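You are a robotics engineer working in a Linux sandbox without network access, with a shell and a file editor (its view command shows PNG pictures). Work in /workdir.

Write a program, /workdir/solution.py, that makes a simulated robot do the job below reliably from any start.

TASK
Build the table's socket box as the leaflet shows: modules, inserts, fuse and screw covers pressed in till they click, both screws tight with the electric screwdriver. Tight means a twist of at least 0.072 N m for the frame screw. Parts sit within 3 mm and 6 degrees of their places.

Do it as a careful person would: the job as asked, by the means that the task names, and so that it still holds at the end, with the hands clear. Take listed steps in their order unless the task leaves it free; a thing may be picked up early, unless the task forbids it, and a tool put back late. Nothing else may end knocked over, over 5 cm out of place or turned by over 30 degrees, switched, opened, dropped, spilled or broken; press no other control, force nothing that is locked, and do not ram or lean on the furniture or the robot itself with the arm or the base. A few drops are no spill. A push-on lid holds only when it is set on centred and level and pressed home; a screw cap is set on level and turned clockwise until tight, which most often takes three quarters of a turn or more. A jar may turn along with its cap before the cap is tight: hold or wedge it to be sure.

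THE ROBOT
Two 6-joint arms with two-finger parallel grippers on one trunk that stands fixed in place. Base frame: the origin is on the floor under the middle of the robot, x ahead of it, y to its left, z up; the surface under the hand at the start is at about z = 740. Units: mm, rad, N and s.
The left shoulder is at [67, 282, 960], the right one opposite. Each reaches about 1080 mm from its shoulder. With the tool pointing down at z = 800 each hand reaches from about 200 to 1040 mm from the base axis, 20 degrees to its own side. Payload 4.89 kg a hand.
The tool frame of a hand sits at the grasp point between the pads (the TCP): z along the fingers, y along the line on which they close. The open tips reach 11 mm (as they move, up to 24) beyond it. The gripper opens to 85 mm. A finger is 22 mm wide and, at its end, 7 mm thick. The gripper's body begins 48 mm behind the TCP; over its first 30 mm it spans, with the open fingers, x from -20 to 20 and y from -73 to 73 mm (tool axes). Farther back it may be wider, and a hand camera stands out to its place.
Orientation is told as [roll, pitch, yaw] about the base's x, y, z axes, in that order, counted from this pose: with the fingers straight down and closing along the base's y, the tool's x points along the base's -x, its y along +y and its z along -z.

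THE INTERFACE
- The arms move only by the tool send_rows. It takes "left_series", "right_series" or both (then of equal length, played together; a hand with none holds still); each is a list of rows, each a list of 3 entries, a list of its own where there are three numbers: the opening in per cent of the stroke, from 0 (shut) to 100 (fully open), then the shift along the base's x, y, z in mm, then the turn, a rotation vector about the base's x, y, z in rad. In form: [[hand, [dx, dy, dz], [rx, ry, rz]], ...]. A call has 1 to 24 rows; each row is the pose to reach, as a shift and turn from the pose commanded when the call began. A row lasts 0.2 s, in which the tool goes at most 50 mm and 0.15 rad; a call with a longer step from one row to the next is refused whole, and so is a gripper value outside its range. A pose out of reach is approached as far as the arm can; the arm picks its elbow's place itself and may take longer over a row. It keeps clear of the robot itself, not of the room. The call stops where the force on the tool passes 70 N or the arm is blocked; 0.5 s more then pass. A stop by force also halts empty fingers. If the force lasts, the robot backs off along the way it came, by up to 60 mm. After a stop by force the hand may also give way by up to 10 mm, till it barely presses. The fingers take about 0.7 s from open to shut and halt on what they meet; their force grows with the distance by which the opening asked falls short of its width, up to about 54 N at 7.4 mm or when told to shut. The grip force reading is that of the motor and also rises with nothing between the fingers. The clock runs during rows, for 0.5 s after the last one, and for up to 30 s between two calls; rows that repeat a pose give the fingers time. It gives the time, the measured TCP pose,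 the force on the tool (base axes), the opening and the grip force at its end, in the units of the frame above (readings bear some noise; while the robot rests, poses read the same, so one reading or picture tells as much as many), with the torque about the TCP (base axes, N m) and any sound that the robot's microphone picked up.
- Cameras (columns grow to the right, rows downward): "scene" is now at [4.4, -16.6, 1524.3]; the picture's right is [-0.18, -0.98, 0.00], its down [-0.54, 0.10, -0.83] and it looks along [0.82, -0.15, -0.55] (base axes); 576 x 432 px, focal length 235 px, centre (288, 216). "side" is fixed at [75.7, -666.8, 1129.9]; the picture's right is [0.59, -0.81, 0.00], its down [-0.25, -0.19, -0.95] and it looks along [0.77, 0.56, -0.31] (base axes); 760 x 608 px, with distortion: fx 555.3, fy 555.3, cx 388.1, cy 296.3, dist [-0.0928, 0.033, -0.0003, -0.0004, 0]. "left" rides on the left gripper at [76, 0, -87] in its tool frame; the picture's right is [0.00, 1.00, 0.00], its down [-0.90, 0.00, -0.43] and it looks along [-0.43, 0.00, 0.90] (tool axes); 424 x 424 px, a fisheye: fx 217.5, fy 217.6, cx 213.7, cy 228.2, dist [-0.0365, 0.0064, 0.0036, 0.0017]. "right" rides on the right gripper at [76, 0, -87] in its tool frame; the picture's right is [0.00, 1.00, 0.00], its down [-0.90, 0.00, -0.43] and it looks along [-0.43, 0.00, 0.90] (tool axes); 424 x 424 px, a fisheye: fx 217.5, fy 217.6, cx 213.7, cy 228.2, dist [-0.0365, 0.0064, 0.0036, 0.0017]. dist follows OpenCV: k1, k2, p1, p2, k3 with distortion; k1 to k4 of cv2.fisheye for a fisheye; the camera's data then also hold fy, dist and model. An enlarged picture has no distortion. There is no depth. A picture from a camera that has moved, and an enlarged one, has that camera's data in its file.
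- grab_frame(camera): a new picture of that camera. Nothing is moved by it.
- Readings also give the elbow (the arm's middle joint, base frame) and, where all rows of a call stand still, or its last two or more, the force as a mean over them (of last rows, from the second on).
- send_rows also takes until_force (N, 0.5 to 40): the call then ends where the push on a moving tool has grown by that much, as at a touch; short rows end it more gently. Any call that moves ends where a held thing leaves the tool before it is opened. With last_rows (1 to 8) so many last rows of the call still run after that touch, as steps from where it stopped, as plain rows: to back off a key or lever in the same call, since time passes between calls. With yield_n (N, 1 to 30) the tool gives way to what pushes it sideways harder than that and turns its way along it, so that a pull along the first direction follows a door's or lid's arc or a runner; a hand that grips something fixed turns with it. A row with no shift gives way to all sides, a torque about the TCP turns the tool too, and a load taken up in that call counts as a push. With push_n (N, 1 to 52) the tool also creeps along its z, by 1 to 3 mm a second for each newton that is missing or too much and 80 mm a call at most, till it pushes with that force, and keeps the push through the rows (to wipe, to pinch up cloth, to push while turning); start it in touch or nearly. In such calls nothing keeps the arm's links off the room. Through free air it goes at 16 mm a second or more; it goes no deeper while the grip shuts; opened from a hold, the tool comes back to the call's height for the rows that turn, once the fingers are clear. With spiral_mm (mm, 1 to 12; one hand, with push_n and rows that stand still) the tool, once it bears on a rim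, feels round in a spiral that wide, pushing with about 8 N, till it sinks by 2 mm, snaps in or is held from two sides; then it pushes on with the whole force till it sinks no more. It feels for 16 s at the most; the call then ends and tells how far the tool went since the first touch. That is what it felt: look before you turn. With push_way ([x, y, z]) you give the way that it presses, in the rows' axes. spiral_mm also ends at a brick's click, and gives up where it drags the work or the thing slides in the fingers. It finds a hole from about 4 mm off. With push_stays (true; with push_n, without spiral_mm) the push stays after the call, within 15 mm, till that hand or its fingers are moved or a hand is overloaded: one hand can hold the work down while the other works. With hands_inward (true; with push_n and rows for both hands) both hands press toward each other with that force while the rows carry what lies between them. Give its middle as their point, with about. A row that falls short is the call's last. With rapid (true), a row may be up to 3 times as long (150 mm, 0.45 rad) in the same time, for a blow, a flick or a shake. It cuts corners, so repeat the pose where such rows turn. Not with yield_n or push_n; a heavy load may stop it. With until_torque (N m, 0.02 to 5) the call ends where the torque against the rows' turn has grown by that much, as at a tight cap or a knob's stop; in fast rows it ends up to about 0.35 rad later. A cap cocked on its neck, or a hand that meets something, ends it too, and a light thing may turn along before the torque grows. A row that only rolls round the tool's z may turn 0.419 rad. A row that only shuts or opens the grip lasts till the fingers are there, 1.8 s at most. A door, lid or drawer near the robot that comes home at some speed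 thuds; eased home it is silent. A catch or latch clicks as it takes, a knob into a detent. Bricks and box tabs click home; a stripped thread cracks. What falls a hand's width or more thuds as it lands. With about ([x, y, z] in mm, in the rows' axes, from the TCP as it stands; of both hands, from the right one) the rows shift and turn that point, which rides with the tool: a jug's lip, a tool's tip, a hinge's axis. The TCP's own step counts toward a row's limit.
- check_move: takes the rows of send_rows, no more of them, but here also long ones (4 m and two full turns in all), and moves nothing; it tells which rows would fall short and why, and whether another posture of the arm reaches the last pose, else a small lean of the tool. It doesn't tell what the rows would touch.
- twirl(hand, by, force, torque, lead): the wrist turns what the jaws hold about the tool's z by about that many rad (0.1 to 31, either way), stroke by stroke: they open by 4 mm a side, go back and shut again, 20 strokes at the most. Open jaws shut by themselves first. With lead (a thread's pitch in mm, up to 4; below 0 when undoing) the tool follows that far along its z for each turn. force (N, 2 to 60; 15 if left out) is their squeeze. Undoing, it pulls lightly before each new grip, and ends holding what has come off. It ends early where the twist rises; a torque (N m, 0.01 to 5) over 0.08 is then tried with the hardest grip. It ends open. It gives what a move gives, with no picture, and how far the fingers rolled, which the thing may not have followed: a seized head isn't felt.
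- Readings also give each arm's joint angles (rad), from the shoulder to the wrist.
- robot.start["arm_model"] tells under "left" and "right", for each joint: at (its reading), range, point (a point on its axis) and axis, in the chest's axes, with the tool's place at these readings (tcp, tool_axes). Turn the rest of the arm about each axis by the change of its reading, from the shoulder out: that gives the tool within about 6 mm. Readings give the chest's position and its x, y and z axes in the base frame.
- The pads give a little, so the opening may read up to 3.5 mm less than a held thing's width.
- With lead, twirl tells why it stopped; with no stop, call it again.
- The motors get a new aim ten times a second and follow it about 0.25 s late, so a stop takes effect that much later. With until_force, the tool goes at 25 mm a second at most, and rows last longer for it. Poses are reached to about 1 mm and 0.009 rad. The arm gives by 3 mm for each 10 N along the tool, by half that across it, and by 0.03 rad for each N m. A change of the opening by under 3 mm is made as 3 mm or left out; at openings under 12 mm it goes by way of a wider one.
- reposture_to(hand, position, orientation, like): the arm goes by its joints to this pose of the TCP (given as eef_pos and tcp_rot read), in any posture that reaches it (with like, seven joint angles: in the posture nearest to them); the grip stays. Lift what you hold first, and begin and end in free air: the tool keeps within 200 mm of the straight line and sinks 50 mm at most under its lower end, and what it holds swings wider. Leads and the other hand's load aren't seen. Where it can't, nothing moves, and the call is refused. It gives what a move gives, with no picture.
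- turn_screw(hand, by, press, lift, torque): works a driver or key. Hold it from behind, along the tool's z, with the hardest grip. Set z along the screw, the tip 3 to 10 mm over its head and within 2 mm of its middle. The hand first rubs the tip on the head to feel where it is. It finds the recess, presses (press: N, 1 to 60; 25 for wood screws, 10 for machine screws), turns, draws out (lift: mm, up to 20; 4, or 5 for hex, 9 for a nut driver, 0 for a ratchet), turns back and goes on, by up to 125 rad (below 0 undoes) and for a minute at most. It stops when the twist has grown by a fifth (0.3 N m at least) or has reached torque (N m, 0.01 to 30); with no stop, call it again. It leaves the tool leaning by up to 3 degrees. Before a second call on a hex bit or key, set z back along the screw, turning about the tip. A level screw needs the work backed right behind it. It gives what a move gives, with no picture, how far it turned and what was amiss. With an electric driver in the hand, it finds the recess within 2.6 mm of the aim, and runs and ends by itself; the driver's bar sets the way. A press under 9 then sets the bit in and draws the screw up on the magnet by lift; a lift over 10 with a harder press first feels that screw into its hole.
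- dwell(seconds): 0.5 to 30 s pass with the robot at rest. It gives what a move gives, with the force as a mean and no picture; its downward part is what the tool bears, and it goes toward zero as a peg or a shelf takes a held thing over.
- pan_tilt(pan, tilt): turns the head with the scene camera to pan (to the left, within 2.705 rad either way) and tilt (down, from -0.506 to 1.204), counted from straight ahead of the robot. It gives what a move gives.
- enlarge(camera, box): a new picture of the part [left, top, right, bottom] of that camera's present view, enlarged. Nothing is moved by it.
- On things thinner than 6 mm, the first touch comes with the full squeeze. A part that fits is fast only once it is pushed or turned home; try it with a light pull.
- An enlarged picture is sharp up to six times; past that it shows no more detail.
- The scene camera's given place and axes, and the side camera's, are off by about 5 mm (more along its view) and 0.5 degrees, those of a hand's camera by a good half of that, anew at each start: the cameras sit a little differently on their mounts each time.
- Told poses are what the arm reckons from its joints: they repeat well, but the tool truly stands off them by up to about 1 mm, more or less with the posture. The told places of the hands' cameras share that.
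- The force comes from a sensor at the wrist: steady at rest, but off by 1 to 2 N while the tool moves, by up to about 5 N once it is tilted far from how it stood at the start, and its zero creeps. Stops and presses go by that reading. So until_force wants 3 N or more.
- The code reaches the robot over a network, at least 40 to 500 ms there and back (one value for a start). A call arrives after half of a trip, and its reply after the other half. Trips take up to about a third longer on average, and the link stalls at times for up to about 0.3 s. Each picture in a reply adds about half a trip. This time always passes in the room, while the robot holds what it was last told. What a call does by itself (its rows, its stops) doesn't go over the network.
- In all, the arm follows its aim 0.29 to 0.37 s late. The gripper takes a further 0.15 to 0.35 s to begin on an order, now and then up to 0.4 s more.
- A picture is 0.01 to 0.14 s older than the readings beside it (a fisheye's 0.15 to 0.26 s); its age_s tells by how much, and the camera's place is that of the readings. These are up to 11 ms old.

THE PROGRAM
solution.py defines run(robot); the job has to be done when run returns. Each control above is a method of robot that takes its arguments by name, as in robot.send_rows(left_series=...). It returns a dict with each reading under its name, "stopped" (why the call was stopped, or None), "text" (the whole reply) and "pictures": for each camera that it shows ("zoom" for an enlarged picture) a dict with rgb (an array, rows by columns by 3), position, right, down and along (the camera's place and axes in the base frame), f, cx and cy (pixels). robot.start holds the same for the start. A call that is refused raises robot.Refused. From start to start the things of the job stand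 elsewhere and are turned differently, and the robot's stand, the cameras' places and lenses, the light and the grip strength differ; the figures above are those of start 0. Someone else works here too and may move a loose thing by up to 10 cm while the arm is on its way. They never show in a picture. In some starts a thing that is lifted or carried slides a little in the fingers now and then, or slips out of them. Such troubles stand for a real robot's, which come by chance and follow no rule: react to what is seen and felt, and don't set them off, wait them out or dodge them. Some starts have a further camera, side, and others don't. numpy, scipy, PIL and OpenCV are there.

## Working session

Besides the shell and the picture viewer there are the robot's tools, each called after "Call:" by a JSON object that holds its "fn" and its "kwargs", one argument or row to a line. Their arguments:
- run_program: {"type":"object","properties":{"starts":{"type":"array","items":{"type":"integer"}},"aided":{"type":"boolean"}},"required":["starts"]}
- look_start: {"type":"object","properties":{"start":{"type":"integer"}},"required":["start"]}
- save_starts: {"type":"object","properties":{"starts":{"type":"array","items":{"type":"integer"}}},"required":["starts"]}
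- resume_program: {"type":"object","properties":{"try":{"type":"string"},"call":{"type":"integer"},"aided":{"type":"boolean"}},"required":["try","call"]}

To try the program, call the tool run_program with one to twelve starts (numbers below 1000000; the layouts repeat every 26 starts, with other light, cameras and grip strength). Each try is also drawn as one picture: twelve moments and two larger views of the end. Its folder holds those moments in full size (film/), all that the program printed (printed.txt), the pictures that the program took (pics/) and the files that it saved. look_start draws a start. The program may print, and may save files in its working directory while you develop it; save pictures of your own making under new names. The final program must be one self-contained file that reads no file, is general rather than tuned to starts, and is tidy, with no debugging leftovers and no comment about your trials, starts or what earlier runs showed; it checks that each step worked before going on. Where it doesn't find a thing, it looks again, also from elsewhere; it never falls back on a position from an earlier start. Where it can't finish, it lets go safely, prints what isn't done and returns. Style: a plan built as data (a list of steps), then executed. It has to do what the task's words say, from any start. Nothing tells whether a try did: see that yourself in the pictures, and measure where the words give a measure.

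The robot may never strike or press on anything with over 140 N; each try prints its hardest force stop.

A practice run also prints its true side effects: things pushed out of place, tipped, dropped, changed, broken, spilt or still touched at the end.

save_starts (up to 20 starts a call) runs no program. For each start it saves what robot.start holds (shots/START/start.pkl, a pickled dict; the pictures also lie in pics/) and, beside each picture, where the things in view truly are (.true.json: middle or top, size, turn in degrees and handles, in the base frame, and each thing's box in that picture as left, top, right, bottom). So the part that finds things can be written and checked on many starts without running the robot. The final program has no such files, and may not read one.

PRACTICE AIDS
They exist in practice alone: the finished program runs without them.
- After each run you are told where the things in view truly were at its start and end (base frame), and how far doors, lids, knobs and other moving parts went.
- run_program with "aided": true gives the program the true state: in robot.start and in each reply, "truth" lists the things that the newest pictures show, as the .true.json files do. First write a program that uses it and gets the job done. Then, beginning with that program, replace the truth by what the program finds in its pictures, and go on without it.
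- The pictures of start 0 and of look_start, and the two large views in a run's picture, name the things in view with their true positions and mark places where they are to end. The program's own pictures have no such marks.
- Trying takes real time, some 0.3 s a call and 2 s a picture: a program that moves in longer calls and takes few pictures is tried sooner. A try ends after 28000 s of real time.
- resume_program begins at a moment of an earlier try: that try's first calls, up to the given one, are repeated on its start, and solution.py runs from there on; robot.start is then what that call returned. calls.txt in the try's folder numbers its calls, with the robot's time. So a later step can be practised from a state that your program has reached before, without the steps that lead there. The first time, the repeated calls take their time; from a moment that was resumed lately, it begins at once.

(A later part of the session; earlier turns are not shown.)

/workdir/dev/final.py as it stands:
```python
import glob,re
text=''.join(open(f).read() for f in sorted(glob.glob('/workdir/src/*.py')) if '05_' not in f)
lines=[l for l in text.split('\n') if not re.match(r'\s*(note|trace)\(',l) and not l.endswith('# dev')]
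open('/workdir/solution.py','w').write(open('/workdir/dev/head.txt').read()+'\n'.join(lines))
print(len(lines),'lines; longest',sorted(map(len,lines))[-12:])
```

```bash
cd /workdir && cat src/50_motion* src/55_bench*
```

```text
# ----------------------------------------------------------------------------
# Moving clear of things
# ----------------------------------------------------------------------------

ROOM_HALF_WIDTH = 770.0


def balls_floor(tool, balls):
    """The height of the hand's lowest point."""
    return (apply(tool, balls[:, :3])[:, 2] - balls[:, 3]).min()


def gaps(centres, radii, boxes):
    """For each set of balls, how near it comes to a box, to the table or to the room's sides."""
    if not centres.size:
        return np.zeros(centres.shape[:-2])
    nearest = np.minimum(centres[..., 2] - TABLE, ROOM_HALF_WIDTH - np.abs(centres[..., 1]))
    limit = (nearest - radii).min(-1, keepdims=True).clip(0, 36) + radii
    return (np.minimum(nearest, boxes.near(centres, limit.max()).distance(centres, limit)) - radii).min(-1)


def clearance(side, tools, balls, boxes):
    """How near the arm comes to things at each tool pose; minus infinity where it doesn't reach."""
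    posture = Posture(side, tools)
    ok, out = posture.ok, np.full(len(tools), -np.inf)
    out[ok] = np.minimum(gaps(apply(tools[ok], balls[:, :3]), balls[:, 3], boxes),
                         gaps(posture.centres[ok], posture.radii, boxes))
    return out


def route(side, start, goal, balls, boxes, height, vias):
    """Rows that lead to the goal clear of everything, slowly where things are near, and if they can, over the vias.

    On its way across, the hand keeps `height` mm over the table, above things that may have been moved.
    """
    ends = np.stack([start, goal])
    rolls, room = Posture(side, ends).roll, clearance(side, ends, balls, boxes).clip((-40, -3), 12)
    turning = abs(rolls[1] - rolls[0]) + np.linalg.norm(goal[:3, 2] - start[:3, 2])
    homeward = unit((ARM_BASE * [1, SIDES[side], 1] - ends[:, :3, 3]) * [1, 1, 0])
    pulls = [(0, 0)] + [pair for pull in (25, 70, 150, 260) for pair in ((pull, pull), (pull, 0), (0, pull))]
    detours = [(rise, (0, 0), 0, vias) for rise in (0, 12, 25, 45, 70) if len(vias)]
    for veer in (0, 0.8, -0.8, 1.6, -1.6):
        detours += sorted(itertools.product((0, 12, 25, 45, 70, 110, 160, 230, 300), pulls[veer != 0:], [veer], [()]),
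                          key=lambda detour: detour[0] + 1.2 * max(detour[1]))
    for narrow, (rise, pull, veer, stations) in itertools.product((0, 60), detours):
        first, last = ends[:, :3, 3] + np.array(pull)[:, None] * homeward @ turn(veer * Z)
        level = max(min(first[2], last[2]), TABLE + height) + rise
        over = np.array([first, *((x, y, level) for x, y in stations), last])
        over[:, 2] = np.maximum(over[:, 2], level)
        corners = np.stack([start[:3, 3], *over, goal[:3, 3]])
        lengths = np.linalg.norm(np.diff(corners, axis=0), axis=1) + 1e-3
        lengths[1:-1] *= 1 + 120 * turning / lengths[1:-1].sum()
        marks = np.concatenate([[0], lengths.cumsum()])
        along = np.linspace(0, marks[-1], int(marks[-1] / 4) + 2)
        share = np.interp(along, marks[[1, -2]], (0, 1))
        places = np.stack([np.interp(along, marks, column) for column in corners.T], 1)
        tools = rolled_tools(side, places, start[:3, 2] + share[:, None] * (goal[:3, 2] - start[:3, 2]),
                             rolls[0] + share * (rolls[1] - rolls[0]))
        widening = 0.15 * np.maximum(along - narrow, 0)
        wanted = np.minimum(np.minimum(room[0] + widening, room[1] + widening[::-1]), 12) - 1 - narrow / 60
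        check = (along > 8) if not Posture(side, start).ok else along >= 0
        if (clearance(side, tools[check][::5], balls, boxes) < wanted[check][::5]).any():
            continue
        free = clearance(side, tools, balls, boxes)
        if (free >= wanted)[check].all():
            steps = np.linalg.norm(np.diff(places, axis=0), axis=1)
            turns = np.linalg.norm(turn_vector(tools[1:, :3, :3] @ tools[:-1, :3, :3].swapaxes(1, 2)), axis=1)
            pace = np.clip(1.2 * np.maximum(free[1:], 0), 10, 42)
            time = np.concatenate([[0], np.maximum(steps / pace, turns / 0.115).cumsum()])
            rows = np.searchsorted(time, np.linspace(0, time[-1], math.ceil(time[-1]) + 1)[1:-1])
            return [*tools[rows], goal, goal]
    return None


@lru_cache(None)
def leanings():
    """Tool axes in every direction, upright or leaning about the fingers' closing line."""
    yaws, tilts = np.radians(np.arange(0, 360, 15)), np.radians(np.arange(-45, 61, 15))
    return (turn(yaws[:, None] * Z)[:, None] @ turn(tilts[:, None] * Y) @ DOWN).reshape(-1, 3, 3)


# ----------------------------------------------------------------------------
# The bench: what is known about the things, and how to go and look at them
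# ----------------------------------------------------------------------------

THINGS = ["leaflet", "stand", "driver", "housing", "frame", "block", "switch", "mains 1", "mains 2",
          "charger", "grey carrier", "beige carrier", "inlet", "grommet", "fuse", "blue insert",
          "yellow insert", "purple insert", "green insert", "cover 1", "cover 2", "screw 1", "screw 2"]
DRIVER_SEAT = pose([0, 0, 82.5 - BIT])
LOOKING_DISTANCE = 165.0


class Thing:
    """One thing on the table. Once it sits in another, or in a hand, it goes where that one goes."""

    def __init__(self, name):
        self.name, self.kind = name, KINDS[name.rstrip(" 12")]
        self.base, self.seat = None, None
        self.keyed = False      # whether it must keep its heading, although it looks the same either way
        self.clicked = False
        self.upset = False      # whether it is in doubt which way up it lies
        self.last = None        # its pose when it got lost
        self.tried = []         # the tool poses in which it has been taken, or missed

    @property
    def place(self):
        return self.seat if self.base is None else self.base.place @ self.seat

    @property
    def root(self):
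        return self if self.base is None else self.base.root

    def alike(self):
        return self.kind.alike()[:1 if self.keyed else None]

    def put(self, place, base=None):
        self.base, self.seat = base, place if base is None else inverse(base.place) @ place

    def lose(self):
        self.last, self.upset, self.keyed = self.place, True, False
        self.put(None)

    def is_on(self, other):
        return self is other or isinstance(self.base, Thing) and self.base.is_on(other)


class Bench:
    def __init__(self, robot):
        self.arms = {side: Arm(robot, side) for side in SIDES}
        self.head = Head(robot)
        self.things = {name: Thing(name) for name in THINGS}
        self.top = None

    def __getitem__(self, name):
        return self.things[name]

    def movable(self):
        """The known parts that lie on the table."""
        return [thing for thing in self.things.values() if thing.kind.holds and thing.base is None and thing.seat is not None]

    def boxes(self, *without):
        """The bulk of all known things but these, and what sits on them."""
        known = [thing for thing in self.things.values()
                 if thing.seat is not None and not any(map(thing.is_on, without))]
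        return sum((thing.kind.shape.boxes.moved(thing.place) for thing in known), Boxes())

    def whole(self, thing):
        """The thing's shape together with all that sits on it."""
        shape = Shape(thing.kind.shape.spacing).add(thing.kind.shape, pose())
        shape.tells = thing.kind.shape.tells
        for other in self.things.values():
            if other.base is thing:
                shape.add(self.whole(other), other.seat)
        return shape

    def travel(self, arm, goal):
        """Takes the hand to the goal through free air; the other arm keeps out of the way."""
        for other in self.arms.values():
            if other is not arm:
                self.park(other)
        self._go(arm, goal)

    def spread(self, arm, opening):
        """Opens or shuts the empty hand, where there is room for that."""
        balls = np.vstack([hand_balls(round(arm.opening)), hand_balls(opening)])
        if abs(arm.opening - opening) > 1:
            if clearance(arm.side, arm.aim[None], balls, self.boxes())[0] < 3:
                self.park(arm)
            arm.grip(opening)

    def park(self, arm):
        self._go(arm, pose([460, -450 * SIDES[arm.side], 1050], DOWN))

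    def bare_way(self, thing, goal):
        """Two points by which a small thing is carried to the goal over bare table, so that a slip does least harm."""
        if thing.kind.shape.size > 100:
            return ()
        ground = np.dstack([*np.meshgrid(np.arange(480, 1240, 8), np.arange(-760, 760, 8), indexing="ij"), np.full((95, 190), TABLE + 5)])
        reach = thing.kind.shape.size / 3 + 25
        housing = self["housing"].kind.shape.boxes.moved(self["housing"].place)
        risk = 1 + sum(weight * (1 - room / reach).clip(0, 1) for weight, room in (
            (6, self.boxes(thing).distance(ground)), (12, housing.distance(ground)), (12, self.top.inland(ground))))
        points = np.vstack([thing.place[:2, 3], goal[:2], ground[18:58:4, 20:172:4, :2].reshape(-1, 2)])
        legs = points[:, None] + np.linspace(0.02, 0.98, 25)[:, None, None, None] * (points - points[:, None])
        costs = (look_up(risk[None], 0, (legs - ground[0, 0, :2])[..., ::-1] / 8).mean(0)
                 * np.linalg.norm(points - points[:, None], axis=-1))
        total = costs[0, :, None] + costs + costs[:, 1]
        return points[[k for k in np.unravel_index(total.argmin(), total.shape) if k > 1]]

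    def _go(self, arm, goal):
        distance, angle = gap(goal, arm.aim)
        if distance < 1 and angle < 0.01:
            return
        balls, boxes = hand_balls(round(arm.opening)), self.boxes(arm.held)
        if arm.held:
            load = apply(arm.held.seat, self.whole(arm.held).boxes.points())
            balls = np.vstack([balls, np.pad(load, ((0, 0), (0, 1)))])
        vias = self.bare_way(arm.held, point_of(goal, arm.held.seat[:3, 3])) if arm.held and distance > 60 else ()
        rows = route(arm.side, arm.aim, goal, balls, boxes, 0 if arm.held else 90, vias)
        if rows is None:
            raise Trouble(f"the {arm.side} arm finds no free way")
        near = sum(distance < 45 and angle < 0.01 for distance, angle in (gap(row, goal) for row in rows[1:]))
        near *= balls_floor(goal, balls) < TABLE + 70       # low down, it may meet a thing that has been moved
        if not (arm.send(rows[:len(rows) - near]) and arm.send(rows[len(rows) - near:], until_force=9)):
            raise Trouble(f"the {arm.side} arm did not get through ({arm.stopped})")
        if gap(arm.tool, goal)[0] > 2.5:
            arm.reach(goal)

    def _overview(self, offset):
        """Pictures of the whole table from above; the cameras are set up on the way."""
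        pictures = []
        for side, arm in self.arms.items():
            stations = [(770, 0.0, 715, y) for y in (520, 312, 104)] + [(900, 0.25, 955, y) for y in (104, 312, 520)]
            taken, ready = [], arm.table is not None
            self.spread(arm, STROKE)
            for x, lean, target, y in stations:
                y = offset - y * SIDES[side]
                self.travel(arm, pose([x - abs(offset) / 2, y, 1035], turn(-lean * Y) @ DOWN))
                ready = ready or calibrate(arm)
                taken.append(arm.photo(np.array([target, y, TABLE + 10]), 165))
            arm.table = np.median([picture.rgb[120:300:4, 120:300:4] for picture in taken], (0, 1, 2)) + 3
            for picture in taken:
                picture.table, picture.place = arm.table, arm.camera(picture.tool)
            pictures += taken
        return pictures

    def survey(self, offset=0.0):
        """Finds every loose thing: first where it was, else anywhere on the table."""
        pictures = self._overview(offset)
        self.top = TopView(pictures, Boxes())
        loose = [thing for thing in self.things.values() if thing.base is None]
        for thing in loose:
            if thing.seat is not None:
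                place, score = locate_in(pictures, self.boxes(thing), self.whole(thing), thing.place,
                                         min(thing.kind.swing(thing.place), 0.1))
                thing.put(place)
                if score < thing.kind.seen:
                    thing.lose()
        for thing in loose:
            if thing.name == "driver" and thing.seat is None:
                stand = self["stand"]
                stand.put(stand.place @ stand.kind.alike()[int(stand.place[1, 0] > 0)])
                thing.put(stand.place @ DRIVER_SEAT, stand)
            elif thing.seat is None:
                place, _ = TopView(pictures, self.boxes()).find(thing.kind, self.whole(thing), thing.kind.rests * thing.upset)
                note(f"found {thing.name} {_:.2f} {place is not None and place[:3, 3].round()}") if _ < 0.6 or thing.upset else None
                thing.put(place)
        for picture in pictures:
            picture.cache.clear()

    def viewpoint(self, thing, points, directions):
        """An arm, its pose and one of the points to see the thing at, as nearly as can be from its direction."""
        boxes, others, best = self.boxes(), self.boxes(thing), (np.inf, None)
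        for (side, arm), angle in itertools.product(self.arms.items(), (0.4, 0.15)):
            sight = np.array([-math.sin(angle), 0, math.cos(angle)])
            for point, direction in zip(points, directions):
                eyes = point - LOOKING_DISTANCE * leanings() @ sight
                tools = pose(eyes - leanings() @ arm.mount[:3, 3], leanings())
                costs = (np.arccos((unit(eyes - point) @ direction).clip(-1, 1)) + 0.1 * (arm.aim[0, 3] < 500)
                         + 0.03 * np.abs(Posture(side, tools).roll - Posture(side, arm.aim).roll)
                         + 0.1 * np.arccos(-tools[:, 2, 2].clip(-1, 1)) + 0.3 * ~Posture(side, shifted(tools, 50 * Z)).ok)
                order = [k for k in np.argsort(costs) if costs[k] < best[0]]
                free = clearance(side, tools[order], hand_balls(STROKE), boxes) > 12
                corners, close = point + 5 * np.array([X, -X, Y, -Y]) + 2 * Z, others.near(point, LOOKING_DISTANCE)
                for k in itertools.compress(order, free):
                    cost = costs[k] + close.hide(corners, eyes[k]).mean()
                    best = min(best, (cost, (arm, tools[k], point)), key=lambda pair: pair[0])
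        if best[1] is None:
            raise Trouble(f"there is no place to see the {thing.name} from")
        return best[1]

    def look_at(self, thing, points, directions, margin):
        """Views of the thing from close by, from the handiest of these directions."""
        arm, tool, point = self.viewpoint(thing, points, directions)
        self.travel(arm, tool)
        shape = thing.kind.shape
        points = [point_of(thing.place, shape.middle)] if shape.size < 100 else [point, *apply(thing.place, [-150 * X, 150 * X])]
        self.looking = arm  # dev
        return [View(arm.photo(point, min(shape.size / 2 + margin, 90)), self.boxes(thing)) for point in points]

    def inspect(self, thing):
        """Takes a close look at a loose thing: just where it lies, and which way round. In doubt, it looks from all sides.

        False if it is there, but lies in none of its usual ways, as when it leans on something.
        """
        if thing.seat is None:
            raise Trouble(f"the {thing.name} is not in sight")
        kind, shape = thing.kind, self.whole(thing)
        thing.put(kind.rested(thing.place))
        middle, before = point_of(thing.place, shape.middle), thing.place if thing.last is None else thing.last
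        tells = [(point_of(thing.place, point), unit(thing.place[:3, :3] @ normal + Z))
                 for point, normal, _ in kind.shape.tells[:2] if thing.place[2, :3] @ normal > -0.5]
        views = self.look_at(thing, *zip(*(tells or [(middle, Z)])), 10)
        place, score, lead = recognise(kind, shape, [thing.place], views, 6, before)
        note(f"  #{shot(f'inspect {thing.name} {score:.2f}', views[0], shape, thing.place, place)} inspect {thing.name} {score:.2f} lead {lead:.1f} {(place - thing.place)[:3, 3].round(1)} {true_of(self.looking, thing, place)}", 2)
        if thing.upset or lead < 1.2 or score < kind.seen + 0.2 * (len(kind.rests) > 1):
            way = thing.place[:3, np.abs(thing.place[2, :3]).argmin()]
            for side in (way, np.cross(way, Z), -way, np.cross(Z, way)):
                with suppress(Trouble):
                    views += self.look_at(thing, [middle], [unit(side + Z)], 24)
            guesses = kind.laid(thing.place, kind.rests)
            place, score, lead = recognise(kind, shape, guesses, views, 24, before, 1.5 * (not thing.upset))
            note(f"  #{[shot(f'round {thing.name} {score:.2f}', view, shape, thing.place, place) for view in views[1:]][0]} round {thing.name} {score:.2f} lead {lead:.1f} {(place - thing.place)[:3, 3].round(1)} {true_of(self.looking, thing, place)}")
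            if score < kind.seen + 0.05:
                if thing.upset and thing.last is not None and score > 0.3:
                    return False
                thing.lose()
                raise Trouble(f"the {thing.name} is not where it was")
        thing.put(kind.rested(place))
        thing.upset, thing.last = lead < 1.2, None
        return True

    def confirm(self, thing, pictures, reach=5.0):
        """Corrects the place of a thing that isn't held by these pictures, if it shows in them."""
        def within(reach, swing):
            return locate(shape, thing.place, views, reach, min(thing.kind.swing(thing.place), swing))

        if thing.base is None:
            thing.put(thing.kind.rested(thing.place))
        shape, views = self.whole(thing), [View(picture, self.boxes(thing)) for picture in pictures]
        if sum(len(view.outline(shape, thing.place)[0]) for view in views) < 25:
            return
        place, score = within(reach, 0.1)
        jump = shape.size < 100 and gap(place, thing.place)[0] > 2.5        # a glint or a shadow may have misled it
        for reach, swing, margin in ((1.5, 0.03, -0.08 * jump), (20, 0.3, 0.1)):
            if score < thing.kind.seen + 0.2 or margin < 0:
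                other = within(reach, swing)
                place, score = other if other[1] > score + margin else (place, score)
        if shape.size > 100:
            place = settle(shape, place, thing.place[2, 3], views)
        note(f"  #{shot(f'confirm {thing.name} {score:.2f}', views[0], shape, thing.place, place)} confirm {thing.name} {score:.2f} {(place - thing.place)[:3, 3].round(1)}", 1 + (score > thing.kind.seen + 0.1))
        if score < thing.kind.seen:
            raise Trouble(f"the {thing.name} is not where it was")
        thing.put(place, thing.base)
```

```bash
cd /workdir && cat src/70_skills*
```

```text
# ----------------------------------------------------------------------------
# Handling: taking things, setting them down and lining them up
# ----------------------------------------------------------------------------

HOVER = 6.0     # how high a part waits over its place while the camera lines it up


def highest(boxes):
    return boxes.corners()[..., 2].max()


def grips(opening, width):
    """Whether the fingers have shut on something of this width."""
    return abs(opening + 0.3 - width) < 1.2 + 0.02 * width


def photos_of(arm, thing, point, radius):
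    """Pictures of a thing at the hand: of what lies round this point of it, or if it is large, of all that shows."""
    if thing.kind.shape.size < 100:
        return [arm.photo(point_of(thing.place, point), radius)]
    return [arm.photo(point_of(arm.tool, (x, 0, 25)), 70) for x in (0, 85)]


def take(bench, thing, move):
    """Takes the thing in the planned grasp and lifts it clear."""
    arm, grasp, shape = bench.arms[move.side], move.grasp, thing.kind.shape
    thing.put(move.source, thing.base)
    tool = thing.place @ grasp.tools
    thing.tried.append(tool)
    hover = highest(bench.whole(thing).boxes.moved(thing.place)) + HOVER - balls_floor(tool, grasp_balls(grasp.widths))
    bench.spread(arm, grasp.widths + SPARE)
    bench.travel(arm, shifted(tool, hover * Z))
    bench.confirm(thing, photos_of(arm, thing, shape.middle, shape.size / 2 + 8))
    tool = thing.place @ grasp.tools
    arm.reach(shifted(tool, hover * Z))
    floor = balls_floor(tool, hand_balls(grasp.widths + SPARE)) - TABLE
    met = arm.touch(hover + (floor + 6) * (floor < 5), force=4)
    note(f"  take: touched {met and round(met + floor - tool[2, 3], 1)} floor {floor:.1f} force {arm.force.round(0)}", 2)
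    if floor < 5 and met and abs(met + floor - tool[2, 3]) < 2:     # so near the table, its touch tells the height best
        thing.put(shifted(thing.place, (met + floor - tool[2, 3]) * Z))
        arm.reach(thing.place @ grasp.tools)
    elif met or floor < 5:
        raise Trouble(f"the fingers did not get down to the {thing.name}")
    width = arm.grip(0)
    note(f"  take: width {width:.1f} force {arm.force.round(0)} seat {(inverse(arm.tool) @ thing.place - inverse(grasp.tools))[:3, 3].round(1)}", 2)
    if not (grips(width, grasp.widths) or move.rough and width > 2):
        thing.upset = True
        arm.grip(grasp.widths + SPARE)
        raise Trouble(f"the fingers missed the {thing.name}")
    lift = 10 + (thing.kind.sink if thing.base else 0)
    thing.base, thing.seat, arm.held = arm, inverse(grasp.tools), thing
    arm.rise(lift, 5)


def see_held(bench, arm, pictures):
    """Finds how the held thing sits between the fingers, in which it may have slid."""
    thing = arm.held
    shape, views, before = bench.whole(thing), [View(picture, bench.boxes(thing)) for picture in pictures], thing.place
    place, support = locate_held(shape, before, views)
    note(f"  #{shot(f'held {thing.name} {support:.2f}', views[-1], shape, before, place)} held {support:.2f} {((place - before)[:3, 3] @ arm.tool[:3, :3]).round(1)} {np.degrees(turn_vector(place[:3, :3] @ before[:3, :3].T) @ arm.tool[:3, 1]):.1f} {true_of(arm, thing, place)}", 1 + (support > thing.kind.seen + 0.1 and gap(place, before)[0] < 1.5))
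    if support < thing.kind.seen - 0.15:
        raise Trouble(f"the {thing.name} does not show between the fingers")
    thing.put(place, arm)


def let_go(bench, arm, base=None):
    thing, balls = arm.held, grasp_balls(round(arm.opening))
    thing.put(thing.place, base)
    arm.held = None
    arm.grip(arm.opening + SPARE)
    arm.rise(highest(bench.whole(thing).boxes.moved(thing.place)) + 2 * HOVER - balls_floor(arm.tool, balls))


def set_down(bench, arm, target):
    """Stands the held thing on the table."""
    thing, over, shape = arm.held, shifted(target, 10 * Z), arm.held.kind.shape
    bench.travel(arm, over @ inverse(thing.seat))
    with suppress(Trouble):
        see_held(bench, arm, photos_of(arm, thing, shape.middle, shape.size / 2 + 10))
    arm.reach(over @ inverse(thing.seat), 5)
    touched = arm.feel(20, 1.2)
    note(f"  set down {touched} {thing.place[2, 3] - target[2, 3]:.1f}", 2)
    if not touched:
        raise Trouble(f"the {thing.name} did not come down on the table")
    let_go(bench, arm)
    thing.put(thing.kind.rested(thing.place))


def shove(bench, thing):
    """Pushes a thing that lies too near others out into the open, with the shut fingers; False if none gets behind it."""
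    boxes, balls, body = bench.boxes(thing), hand_balls(0), thing.kind.shape.boxes.moved(thing.place).points(8)
    middle, slack, best = body.mean(0), 3 + 3 * thing.upset, (np.inf, None)
    for way in heading(np.radians(np.arange(0, 360, 15))):
        path = np.arange(0, 200, 10)[:, None] * way
        passing = boxes.distance(body + path[:, None]).min(1)
        path = path[np.minimum.accumulate(passing) > min(passing[0], 3) - 1.5]
        room = (np.minimum(boxes.distance(middle + path + 20 * Z), bench.top.inland(middle + path))
                - 20 * remoteness(thing, shifted(thing.place, path)))
        steps = np.argmax(room - 0.15 * path @ way - 999 * (path @ way < 15))
        axes = leanings()[np.abs(np.sin(2 * np.arccos((leanings()[:, :, 1] @ way).clip(-1, 1)))) < 0.1]
        hands = balls[:, :3] @ axes.swapaxes(1, 2)
        floors = (hands[..., 2] - balls[:, 3]).min(1)
        low = hands[..., 2] - balls[:, 3] - floors[:, None] < body[:, 2].max() - TABLE
        back = np.where(low, hands @ way + balls[:, 3], -99).max(1) + ((middle - body) @ way).max() + slack
        aside = np.cross(way, Z)
        tools = pose(middle * (1, 1, 0) + (TABLE + 1.5 - floors)[:, None] * Z - back[:, None] * way
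                     - (tip_length(0) * axes[:, :, 2] @ aside)[:, None] * aside, axes)
        for side in SIDES if steps > 1 else ():
            costs = pose_costs(side, shifted(tools, path[:steps + 1, None]), balls, boxes).max(0)
            costs += (0.15 * path[steps] @ way - room[steps]) / 20
            best = min(best, (costs.min(), (side, tools[costs.argmin()], path[steps])), key=lambda pair: pair[0])
    if best[1] is None:
        return False
    side, tool, shift = best[1]
    note(f"shove {thing.name} {side} {shift.round(0)} cost {best[0]:.2f}")
    arm, hover = bench.arms[side], body[:, 2].max() - TABLE + HOVER
    bench.spread(arm, 0)
    bench.travel(arm, shifted(tool, hover * Z))
    if arm.touch(hover + 8, force=4) is None or arm.tool[2, 3] > tool[2, 3] + 1:
        raise Trouble(f"the fingers did not get down beside the {thing.name}")
    arm.rise(1)
    arm.line(shifted(arm.aim, shift + slack * unit(shift)), 5, until_force=10)
    thing.put(shifted(thing.place, (arm.tool - tool)[:3, 3] * (1, 1, 0) - slack * unit(shift)))
    thing.upset, thing.last = True, None
    arm.reach(shifted(arm.aim, -3 * unit(shift)))
    arm.rise(hover + HOVER)
    return True


def fetch(bench, thing, seat, base=None):
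    """Gets the thing into a hand that can bring it to this seat on the base, or on the table.

    Gives that arm, and the seat as it is best turned for it.
    """
    if isinstance(thing.base, Arm):
        return thing.base, seat
    for attempt in range(6):
        known, goal = thing.base is not None or bench.inspect(thing), seat if base is None else base.place @ seat
        halt = thing.upset and attempt == 0 and thing.place[2, 2] < 0.9      # out in the open, it can be seen better
        move = known and (plan_move(bench, thing, goal, 0, halt) or plan_move(bench, thing, goal, FALL) or plan_tow(bench, thing))
        if not move:
            if not shove(bench, thing):
                make_room(bench, thing)
            continue
        note(f"{thing.name}: {describe(move)}")
        arm = bench.arms[move.side]
        take(bench, thing, move)
        if move.arrives:
            return arm, seat @ inverse(goal) @ move.target
        set_down(bench, arm, move.target)
        thing.upset |= move.rough
    raise Trouble(f"the {thing.name} can't be brought to its place")


def relocate(bench, thing, limit=900, kept=Boxes()):
    """Sets the thing down in a roomy place within this stretch, clear of what is kept; False if that can't be done.

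    Small things make way for a large one.
    """
    shape, ways = thing.kind.shape, laid_along(thing, thing.kind.rests[:1], np.arange(-2, 3) * 0.1)
    small = [other for other in bench.movable() if other.kind.shape.size < 100 < shape.size]
    places, room = free_places(bench.top, thing.kind, ways, bench.boxes(thing, *small) + kept)
    crowding = [shape.boxes.distance(point_of(inverse(places), other.place[:3, 3])) < other.kind.shape.size / 2 + 15
                for other in small]
    spare = limit - stretch_for(thing, places)
    unfit = (room < 10) | (spare < 15) | (thing.name == "housing") & (np.abs(places[..., 1, 3]) > 150)    # both arms work on it
    costs = (np.maximum(70 - spare, 0) + 2 * np.maximum(35 - room, 0) + np.where(unfit, np.inf, 0)
             + 40 * sum(crowding) + 0.3 * np.linalg.norm((places - thing.place)[..., :3, 3], axis=-1))
    best = np.unravel_index(costs.argmin(), costs.shape)
    note(f"relocate {thing.name} {stretch_for(thing, thing.place):.0f} > {stretch_for(thing, places[best]):.0f} at {places[best][:2, 3]} cost {costs.min():.0f} {[other.name for other, where in zip(small, crowding) if where[best]]}")
    possible = np.isfinite(costs[best]) and all(relocate(bench, other, kept=shape.boxes.moved(places[best]))
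                                                for other, where in zip(small, crowding) if where[best])
    if not (possible and plan_move(bench, thing, places[best])):
        return False
    set_down(bench, *fetch(bench, thing, places[best]))
    return True


def make_room(bench, thing):
    """Takes away the nearest thing that keeps the hands from this one."""
    body = thing.kind.shape.boxes.moved(thing.place)
    distances = {other: other.kind.shape.boxes.moved(other.place).distance(body.points()).min()
                 for other in bench.movable() if other is not thing}
    near = [other for other in sorted(distances, key=distances.get) if distances[other] < 50]
    if not any(relocate(bench, other, kept=body.grown(40)) for other in near):
        raise Trouble(f"no hand gets at the {thing.name}")


def bring_near(bench, thing, limit):
    """Stands the thing upright where no arm has to stretch farther than the limit for it, unless it stands so."""
    if not bench.inspect(thing) or stretch_for(thing, thing.place) > limit or thing.place[2, 2] < 0.9:
        relocate(bench, thing, limit)
        if not bench.inspect(thing) or thing.place[2, 2] < 0.9:
            raise Trouble(f"the {thing.name} does not stand upright")


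def choose_place(bench, housing):
    bring_near(bench, housing, 965)


def line_up(bench, arm, base, seat):
    """Holds the thing at this seat on the base, by what the hand's camera shows of both."""
    thing, root, shape = arm.held, base.root, arm.held.kind.shape
    bench.travel(arm, base.place @ seat @ inverse(thing.seat))
    for _ in range(4):
        pictures = photos_of(arm, thing, -thing.kind.height(UPRIGHT) * Z, shape.size / 2 + 22)
        see_held(bench, arm, pictures)
        if np.mean(View(pictures[0], bench.boxes(thing)).tells(shape, thing.place) or 1) < thing.kind.told:
            thing.upset = True
            raise Trouble(f"the {thing.name} is held the wrong way round")
        bench.confirm(root, pictures, 4.0)
        if base is not root:
            sights = [(View(pictures[0], bench.boxes(base)), bench.whole(base))]
            place, _ = fit(sights, base.place, firmness(Z, 0.3, 0.5 / base.kind.shape.size, 0.05, 0.001), (5, 3, 2))
            note(f"  base {_:.2f} {(place - base.place)[:3, 3].round(1)}", 2)
            base.put(place, base.base)
        distance, angle = gap(base.place @ seat, thing.place)
        note(f"  line up {(base.place @ seat - thing.place)[:3, 3].round(2)} {angle:.3f}", 2)
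        arm.reach(base.place @ seat @ inverse(thing.seat))
        if distance < 1.5 and angle < 0.02:
            return


def aim_bit(bench, arm, base, seat):
    """Holds the driver at this seat on the base. Its body hides the bit from the hand's camera,
    so a touch beside the place tells the bit's height, and the head's camera the rest."""
    driver, root, ground, target = arm.held, base.root, base.base or base, base.place @ seat
    aside = math.copysign(13, (inverse(ground.place) @ target)[0, 3]) * ground.place[:3, 0]
    bench.travel(arm, shifted(target, aside + HOVER * Z) @ inverse(driver.seat))
    if arm.touch(35) is None:
        raise Trouble(f"the bit does not meet the {ground.name}")
    error = highest(ground.kind.shape.boxes) - (inverse(ground.place) @ driver.place)[2, 3]
    note(f"  bit height {error:.1f}")
    driver.put(shifted(driver.place, error * Z), arm)
    arm.reach(shifted(target, aside) @ inverse(driver.seat))
    arm.reach(target @ inverse(driver.seat))
    picture = bench.head.photo(target[:3, 3] + 20 * Z, arm)
    view = View(picture, bench.boxes(root))
    place, score = locate(bench.whole(root), root.place, [view], 24, 0.02, lift=0.1)
    note(f"  #{shot(f'head {root.name} {score:.2f}', view, bench.whole(root), root.place, place)} head {root.name} {score:.2f} {(place - root.place)[:3, 3].round(1)}", 1 + (score > 0.6))
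    picture.place = shifted(picture.place, (target - place @ inverse(root.place) @ target)[:3, 3])
    place, support = locate(driver.kind.shape, driver.place, [View(picture)], 10, 0, lift=0.1)
    note(f"  #{shot(f'head driver {support:.2f}', View(picture), driver.kind.shape, driver.place, place)} head driver {support:.2f} {(place - driver.place)[:3, 3].round(1)} {(1000 * turn_vector(place[:3, :3] @ driver.place[:3, :3].T)).round(0)}", 1)
    if min(score, support) > 0.5:       # else the arm is in the view, and the bit has to feel its way
        driver.put(shifted(driver.place, (place - driver.place)[:3, 3]), arm)
        arm.reach(target @ inverse(driver.seat))


def find_hole(bench, arm, stand, seat):
    """Dips the driver's bit into the hole in its stand, trying spot after spot round this seat."""
    aim_bit(bench, arm, stand, seat)
    start = arm.aim
    for nudge in sorted(grid([X, Y], 10, 5), key=lambda nudge: np.linalg.norm(nudge * (1, 1.3, 0))):
        arm.reach(shifted(start, nudge))
        met = arm.touch(HOVER + 4)
        note(f"  hole {nudge[:2]} {met and round(start[2, 3] - HOVER - met, 1)}")
        if met is None or met < start[2, 3] - HOVER - 2.5:
            return
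    raise Trouble("the bit does not find the hole in its stand")


# ----------------------------------------------------------------------------
# Assembling: putting parts in, pressing them home and driving the screws
# ----------------------------------------------------------------------------

def put_in(bench, thing, base, seat):
    """Puts the thing into its place on the base, as far as it goes lightly."""
    kind = thing.kind
    if thing.base is base:
        return
    arm, seat = fetch(bench, thing, shifted(seat, (kind.sink - kind.guided) * Z), base)
    seat = shifted(seat, (kind.guided - kind.sink) * Z)
    (find_hole if thing.name == "driver" else line_up)(bench, arm, base, shifted(seat, (kind.sink + HOVER) * Z))

    def sunk():
        return kind.sink - (inverse(base.place @ seat) @ thing.place)[2, 3]

    depths = np.arange(1, kind.sink - sunk() + 2, 0.5)
    room = clearance(arm.side, shifted(arm.tool, -depths[:, None] * Z), grasp_balls(round(arm.opening)), bench.boxes(thing))
    deepest = sunk() + depths[np.argmax(np.append(room, 0) < 1) - 1]
    arm.heard = ""
    arm.feel(deepest - sunk())
    note(f"  in: touched {bool(arm.stopped)} sunk {sunk():.1f} of {deepest:.1f} force {arm.force.round(0)} {arm.heard}")
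    for feeling in ({}, {"spiral_mm": 3}, {"spiral_mm": 6}):
        before = -np.inf
        while before + 1 < sunk() < kind.sure + 1 and "snap" not in arm.heard:
            before = sunk()
            was = arm.tool  # dev
            arm.push(8, **feeling)
            note(f"  push {feeling.get('spiral_mm', 0)}: sunk {sunk():.1f} moved {(arm.tool - was)[:3, 3].round(1)} {(arm.stopped or '')[30:60]} {arm.heard}")
    if not (kind.sure < sunk() < kind.sink + 6 or "snap" in arm.heard):
        raise Trouble(f"the {thing.name} does not go in")
    if kind.springs:
        for force in itertools.takewhile(lambda _: "snap" not in arm.heard, (20, 30, 40)):
            arm.push(force)
            note(f"  push hard {force}: sunk {sunk():.1f} {arm.force} {arm.heard}")
        arm.push(3)     # takes the load off again
    thing.clicked = "snap" in arm.heard
    standing = shifted(seat, (kind.sink - sunk()) * Z)
    base.root.put(shifted(base.root.place, (thing.place - base.place @ standing)[:3, 3] * (1, 1, 0)))
    let_go(bench, arm, base)
    thing.seat = standing if kind.tops else seat


def finger_on(bench, thing, point):
    """An arm and its pose for pressing with the finger tips on this point of the thing."""
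    balls, axes = hand_balls(thing.kind.pressing), thing.place[:3, :3] @ leanings()
    tips = balls[:28, :3] @ axes.swapaxes(1, 2)
    low = tips[..., 2] < tips[..., 2].min(1, keepdims=True) + 0.5
    touch = (tips * low[..., None]).sum(1) / low.sum(1)[:, None] - 1.5 * Z
    tools = pose(point_of(thing.place, point) - touch, axes)
    square = np.abs(leanings()[:, :2, 1]).max(1) > 0.99
    costs = {arm: pose_costs(side, shifted(tools, 2.5 * Z), balls, bench.boxes(), 2) + np.where(square, 0, np.inf)
             + 0.1 * (arm.aim[0, 3] < 500) + 0.05 * np.abs(Posture(side, tools).roll - Posture(side, arm.aim).roll)
             for side, arm in bench.arms.items()}
    arm = min(costs, key=lambda arm: costs[arm].min())
    if not np.isfinite(costs[arm].min()):
        raise Trouble(f"no finger gets to the {thing.name}")
    return arm, tools[costs[arm].argmin()]


def press(bench, thing, seat):
    """Presses the thing home with the finger tips, ever harder, till it clicks or is down."""
    kind, standing = thing.kind, thing.seat[2, 3] - seat[2, 3]
    home = shifted(thing.seat, -standing * Z)
    for point in kind.tops:
        thing.seat = home
        arm, tool = finger_on(bench, thing, point)
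        thing.seat = shifted(home, standing * Z)
        over = highest(kind.shape.boxes.moved(thing.place)) + HOVER - point_of(thing.base.place @ home, point)[2]
        bench.spread(arm, kind.pressing)
        bench.travel(arm, shifted(tool, over * Z))
        arm.heard = ""
        touched = arm.feel(over + 6)
        first = arm.tool[2, 3] - tool[2, 3]  # dev
        height = np.inf
        for force in (20, 30, 40, 52) if touched else ():
            arm.push(force)
            height = arm.tool[2, 3] - tool[2, 3]
            thing.clicked |= "snap" in arm.heard
            if height < 1.5 and (thing.clicked or not kind.clicks):
                break
        note(f"  press {arm.side} lean {np.degrees(np.arccos(min(1, -tool[2, 2]))):.0f}: first {first:.1f}, at {touched and force} N {height:.1f} {arm.force.round(0)} {arm.heard}")
        arm.reach(shifted(tool, over * Z))
        if not touched:
            thing.lose()
            raise Trouble(f"the {thing.name} is not in its place")
        if height > 2.2 or kind.clicks and not thing.clicked:
            raise Trouble(f"the {thing.name} does not go home")
    thing.seat = home


def fit_in(bench, thing, base, seat):
    put_in(bench, thing, base, seat)
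    press(bench, thing, seat)


def nip(bench, insert):
    """Takes an insert that lies loose in a pocket by its top edge, with the finger tips on the carrier's face.

    Gives the arm, and how far the insert stood out of the pocket.
    """
    carrier, options = insert.base, []
    spot, rim = insert.seat[:3, 3] * (1, 1, 0), carrier.kind.tops[0]
    for side, hold, sign in itertools.product(SIDES, insert.kind.holds[:2], (1, -1)):
        seat = pose(spot + rim + tip_length(hold.width) * Z, tool_axes(sign * hold.closing, -Z))
        cost = pose_costs(side, shifted(carrier.place @ seat, 3 * Z)[None], grasp_balls(hold.width), bench.boxes(insert))[0]
        options.append((cost + 0.2 * hold.closing[0] + 0.2 * (bench.arms[side].aim[0, 3] < 500), side, hold.width, seat))
    cost, side, width, seat = min(options, key=lambda option: option[0])
    if not np.isfinite(cost):
        raise Trouble(f"no hand gets at the {insert.name}")
    arm, over = bench.arms[side], max(insert.seat[2, 3] + insert.kind.tops[0][2] - rim[2], CATCH) + HOVER
    bench.spread(arm, 0)
    bench.travel(arm, shifted(carrier.place @ seat, over * Z))
    insert.seat = pose(spot + rim + CATCH * Z - insert.kind.tops[0], insert.seat[:3, :3])
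    bench.confirm(carrier, photos_of(arm, carrier, rim, 40))
    for _ in range(3):
        levels = []
        for opening in (0, width + 5):
            arm.reach(shifted(carrier.place @ seat, over * Z))
            arm.grip(opening)
            levels.append((arm.touch(over + 5, 1.0) or np.nan) - tip_length(arm.opening))
        height, over = levels[0] - levels[1], CATCH + HOVER
        note(f"  nip {side} w{width} stands {height:.2f} face {levels[1] - point_of(carrier.place, rim)[2]:.1f}")
        if not height > 1.5:
            insert.lose()
            raise Trouble(f"the {insert.name} is not in the {carrier.name}")
        if grips(arm.grip(0), width):
            insert.put(arm.tool @ inverse(seat) @ shifted(insert.seat, (height - CATCH) * Z), arm)
            arm.held = insert
            if arm.line(shifted(arm.aim, (insert.kind.sink + HOVER) * Z), 4) and grips(arm.opening, width):
                return arm, height
            insert.base, insert.seat, arm.held = carrier, pose(spot + rim + CATCH * Z - insert.kind.tops[0]), None
            arm.grip(width + 5)
    raise Trouble(f"the {insert.name} does not come out of the {carrier.name}")


def find_left_pocket(bench, carrier):
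    """Tells the carrier's pockets apart, which look alike: an insert comes to rest higher in its own, on the catch."""
    insert = bench[LEFT_INSERTS[carrier.name]]
    if insert.base is not carrier:
        bring_near(bench, carrier, 905)
    put_in(bench, insert, carrier, pose((-POCKET_X, 0, 12)))
    arm, height = nip(bench, insert)
    carrier.put(carrier.place @ carrier.kind.alike()[int(height < CATCH)])
    carrier.keyed = 0.2 < abs(height - CATCH) < 1.5
    set_down(bench, arm, nearest_stop(bench, arm))
    if not carrier.keyed:
        raise Trouble(f"the pockets of the {carrier.name} can't be told apart")


def fit_carrier(bench, carrier, base, seat):
    if not carrier.keyed:
        find_left_pocket(bench, carrier)
    fit_in(bench, carrier, base, seat)


def driver_over(screw):
    """The driver's poses over the screw's head, at every heading."""
    return pose(point_of(screw.place, (SCREW_TOP + HOVER) * Z)) @ screw.kind.alike()


def take_driver(bench, driver):
    """Takes the driver from its stand, in a grasp with which the arm gets to both screws."""
    grasps, boxes = grasps_of(driver.kind), bench.boxes(driver)
    stages = [driver.place[None], shifted(driver.place, driver.kind.sink * Z)[None]]
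    stages += [driver_over(bench[name]) for name in ("screw 1", "screw 2")]
    costs = {side: 4 * grasps.costs + repeats(driver, driver.place @ grasps.tools)
             + sum(grasp_costs(side, places, grasps, boxes).min(0) for places in stages) for side in SIDES}
    side = min(costs, key=lambda side: costs[side].min())
    if not np.isfinite(costs[side].min()):
        raise Trouble("no arm gets both to the driver and to the screws")
    move = Move(side, grasps[costs[side].argmin()], driver.place, driver.place, True, costs[side].min())
    note(f"driver: {describe(move)}")
    take(bench, driver, move)


def draw_out(arm, free_force, free_torque):
    """Lifts the bit out of a screw. The twist that is left clamps it there, so the hand yields to that while it pulls lightly."""
    lowest = arm.tool[2, 3]
    for k in range(30):
        pull, twist = (free_force - arm.force)[2], (arm.torque - free_torque)[2]
        note(f"    draw {arm.tool[2, 3] - lowest:.1f} pull {pull:.1f} twist {twist:.2f}", 2)
        if arm.tool[2, 3] > lowest + RECESS and pull < 2.5:
            return
        lift, spin = np.clip(0.45 * (4.5 + k / 10 - pull), -1, 5), np.clip(0.025 * twist, -0.008, 0.008)
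        arm.line(twisted(arm.aim, np.concatenate([lift * Z, spin * Z]), arm.aim[:3, 3]))
    raise Trouble("the bit sticks in the screw")


def tighten(bench, screw, base, seat):
    """Presses the driver's bit into the screw. That starts the motor, and its clutch clicks once the screw is tight."""
    driver = bench["driver"]
    put_in(bench, screw, base, shifted(seat, THREAD * Z))       # in case that it has fallen out
    if not isinstance(driver.base, Arm):
        take_driver(bench, driver)
    arm, places = driver.base, driver_over(screw)
    tools = places @ inverse(driver.seat)
    costs = (pose_costs(arm.side, tools, grasp_balls(round(arm.opening)), bench.boxes(driver))
             + 0.1 * np.abs(Posture(arm.side, tools).roll - Posture(arm.side, arm.aim).roll))
    hover = inverse(screw.place) @ places[costs.argmin()]
    aim_bit(bench, arm, screw, hover)
    spots = grid([X, Y], 10, 0.5)       # where the recess may be; the head's camera tells least about the way ahead
    odds = prior = np.exp(-((spots / (4, 2.5, 1)) ** 2).sum(1) / 2) + 0.005
    for _ in range(14):
        nudge = max(spots, key=lambda spot: odds @ (np.linalg.norm(spots - spot, axis=1) < 2.05))
        over = shifted(screw.place @ hover, nudge)
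        arm.reach(over @ inverse(driver.seat))
        arm.heard, free = "", (arm.force, arm.torque)
        arm.touch(HOVER + 13, 0.8)
        offset = driver.place[:3, 3] - point_of(screw.place, SCREW_TOP * Z)
        away, depth = np.linalg.norm((spots - offset)[:, :2], axis=1), -offset[2]
        for _ in range(5 if 1 < depth < 7.3 else 0):
            arm.push(12, rows=8)
            if "click" in arm.heard:
                break
        height = driver.place[2, 3] - point_of(base.place @ seat, (SCREW_TOP - RECESS) * Z)[2]
        note(f"  tighten nudge {nudge[:2]} at {offset[:2].round(1)} depth {depth:.1f} height {height:.1f} {arm.heard} {arm.force}")
        odds = odds * np.where(away > 4.3 if depth > 3.5 else (away > 1.8) & (away < 6), 1, 0.04)
        if depth < -1.2:        # the driver has slid down between the fingers
            driver.put(shifted(driver.place, depth * Z), arm)
            odds = prior
        draw_out(arm, *free)
        arm.reach(over @ inverse(driver.seat))
        if "click" in arm.heard and abs(height) < 2.5:
            screw.seat = shifted(screw.seat, (seat - screw.seat)[2, 3] * Z)
            return
        if depth > 11:
            screw.lose()
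            raise Trouble(f"the {screw.name} is not in its hole")
    raise Trouble(f"the {screw.name} does not tighten")


def empty_hand(bench, arm):
    """Lifts the hand out of a trouble, and puts down what it still holds."""
    for rank in range(4):
        thing = arm.held
        if thing and arm.grip(0) < min(hold.width for hold in thing.kind.holds) / 2:
            arm.held = None
            thing.lose()
        with suppress(Trouble):
            arm.rise(30 if arm.tool[2, 3] < TABLE + 150 else 0)
            if arm.held is bench["driver"]:
                put_in(bench, arm.held, bench["stand"], DRIVER_SEAT)
            elif arm.held:
                set_down(bench, arm, nearest_stop(bench, arm, rank))
        if not arm.held:
            return
    raise Trouble(f"the {arm.held.name} can't be put down")
```

```bash
cd /workdir && cat src/80_plan* dev/head.txt && python3 dev/final.py && python3 -m pyflakes solution.py; python3 -c "import ast;ast.parse(open('solution.py').read())"
```

```text
# ----------------------------------------------------------------------------
# The plan
# ----------------------------------------------------------------------------

@dataclass
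class Step:
    """One step of the job: a skill, the thing that it works on, and where on which other thing that belongs."""
    skill: callable
    thing: str
    base: str = None
    seat: np.ndarray = None

    def __str__(self):
        return f"{self.skill.__name__.replace('_', ' ')} the {self.thing}"

    def perform(self, bench):
        self.skill(bench, bench[self.thing], *([bench[self.base], self.seat] if self.base else []))


PLAN = [
    Step(choose_place, "housing"),
    Step(fit_in, "inlet", "housing", pose((-SLOT_X, 0, 7), turn(math.pi * Z))),
    Step(fit_in, "grommet", "housing", pose((SLOT_X, 0, 7))),
    Step(fit_in, "switch", "housing", pose((BAYS[0], 0, 10))),
    Step(fit_in, "mains 1", "housing", pose((BAYS[1], 0, 10))),
    Step(fit_in, "mains 2", "housing", pose((BAYS[2], 0, 10))),
    Step(fit_in, "charger", "housing", pose((BAYS[3], 0, 10))),
    Step(fit_carrier, "grey carrier", "housing", pose((BAYS[4], 0, 10))),
    Step(fit_carrier, "beige carrier", "housing", pose((BAYS[5], 0, 10))),
    Step(fit_in, "fuse", "switch", pose((FUSE_X, 0, 14))),
    Step(fit_in, "blue insert", "grey carrier", pose((-POCKET_X, 0, 12))),
    Step(fit_in, "yellow insert", "grey carrier", pose((POCKET_X, 0, 12))),
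    Step(fit_in, "purple insert", "beige carrier", pose((-POCKET_X, 0, 12))),
    Step(fit_in, "green insert", "beige carrier", pose((POCKET_X, 0, 12))),
    Step(fit_in, "frame", "housing", pose((0, 0, 25.5))),
    Step(put_in, "screw 1", "frame", pose((-SCREW_X, 0, THREAD - 0.3))),
    Step(put_in, "screw 2", "frame", pose((SCREW_X, 0, THREAD - 0.3))),
    Step(tighten, "screw 1", "frame", pose((-SCREW_X, 0, -0.3))),
    Step(tighten, "screw 2", "frame", pose((SCREW_X, 0, -0.3))),
    Step(put_in, "driver", "stand", DRIVER_SEAT),
    Step(fit_in, "cover 1", "frame", pose((-SCREW_X, 0, 10.5))),
    Step(fit_in, "cover 2", "frame", pose((SCREW_X, 0, 10.5))),
]
OFFSETS = (0, 0, 60, -60, 30, -30)     # from how far aside the table is looked over, at each attempt


def carry_out(bench, step):
    """Does the step; after a trouble, with emptied hands and a new look at the table, it tries again."""
    for attempt, offset in enumerate(OFFSETS):
        try:
            if attempt or bench.top is None:
                for arm in bench.arms.values():
                    empty_hand(bench, arm)
                bench.survey(offset)
            step.perform(bench)
            return True
        except Trouble as trouble:
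            print(f"{step}: {trouble}")
    return False


def withdraw(bench, arm):
    """Takes the hand away, empty. What can't be put in a proper place is lowered till it bears, and let go there."""
    with suppress(Trouble):
        empty_hand(bench, arm)
    with suppress(Trouble):
        if arm.held:
            arm.feel(arm.tool[2, 3] - TABLE, 3)
            let_go(bench, arm)
        bench.park(arm)


def run(robot):
    bench, steps = Bench(robot), list(PLAN)
    while steps and carry_out(bench, steps[0]):
        steps.pop(0)
    for arm in bench.arms.values():
        withdraw(bench, arm)
    print("Not done: " + "; ".join(map(str, steps)) if steps else "The socket box is built.")
"""Builds the table's socket box as its leaflet shows.

The hands' cameras look the table over, and a model of each part is laid over the pictures to
find it. Each part is then taken, turned over on the table if need be, lined up over its place
by sight, put in by feel and pressed till it clicks. The screws are driven till the electric
driver's clutch clicks. The steps are listed in PLAN, at the end of the file; a step that goes
wrong is tried again after a new look at the table.
"""
2424 lines; longest [126, 126, 127, 128, 128, 129, 129, 130, 130, 130, 131, 138]
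python3.13: No module named pyflakes
```

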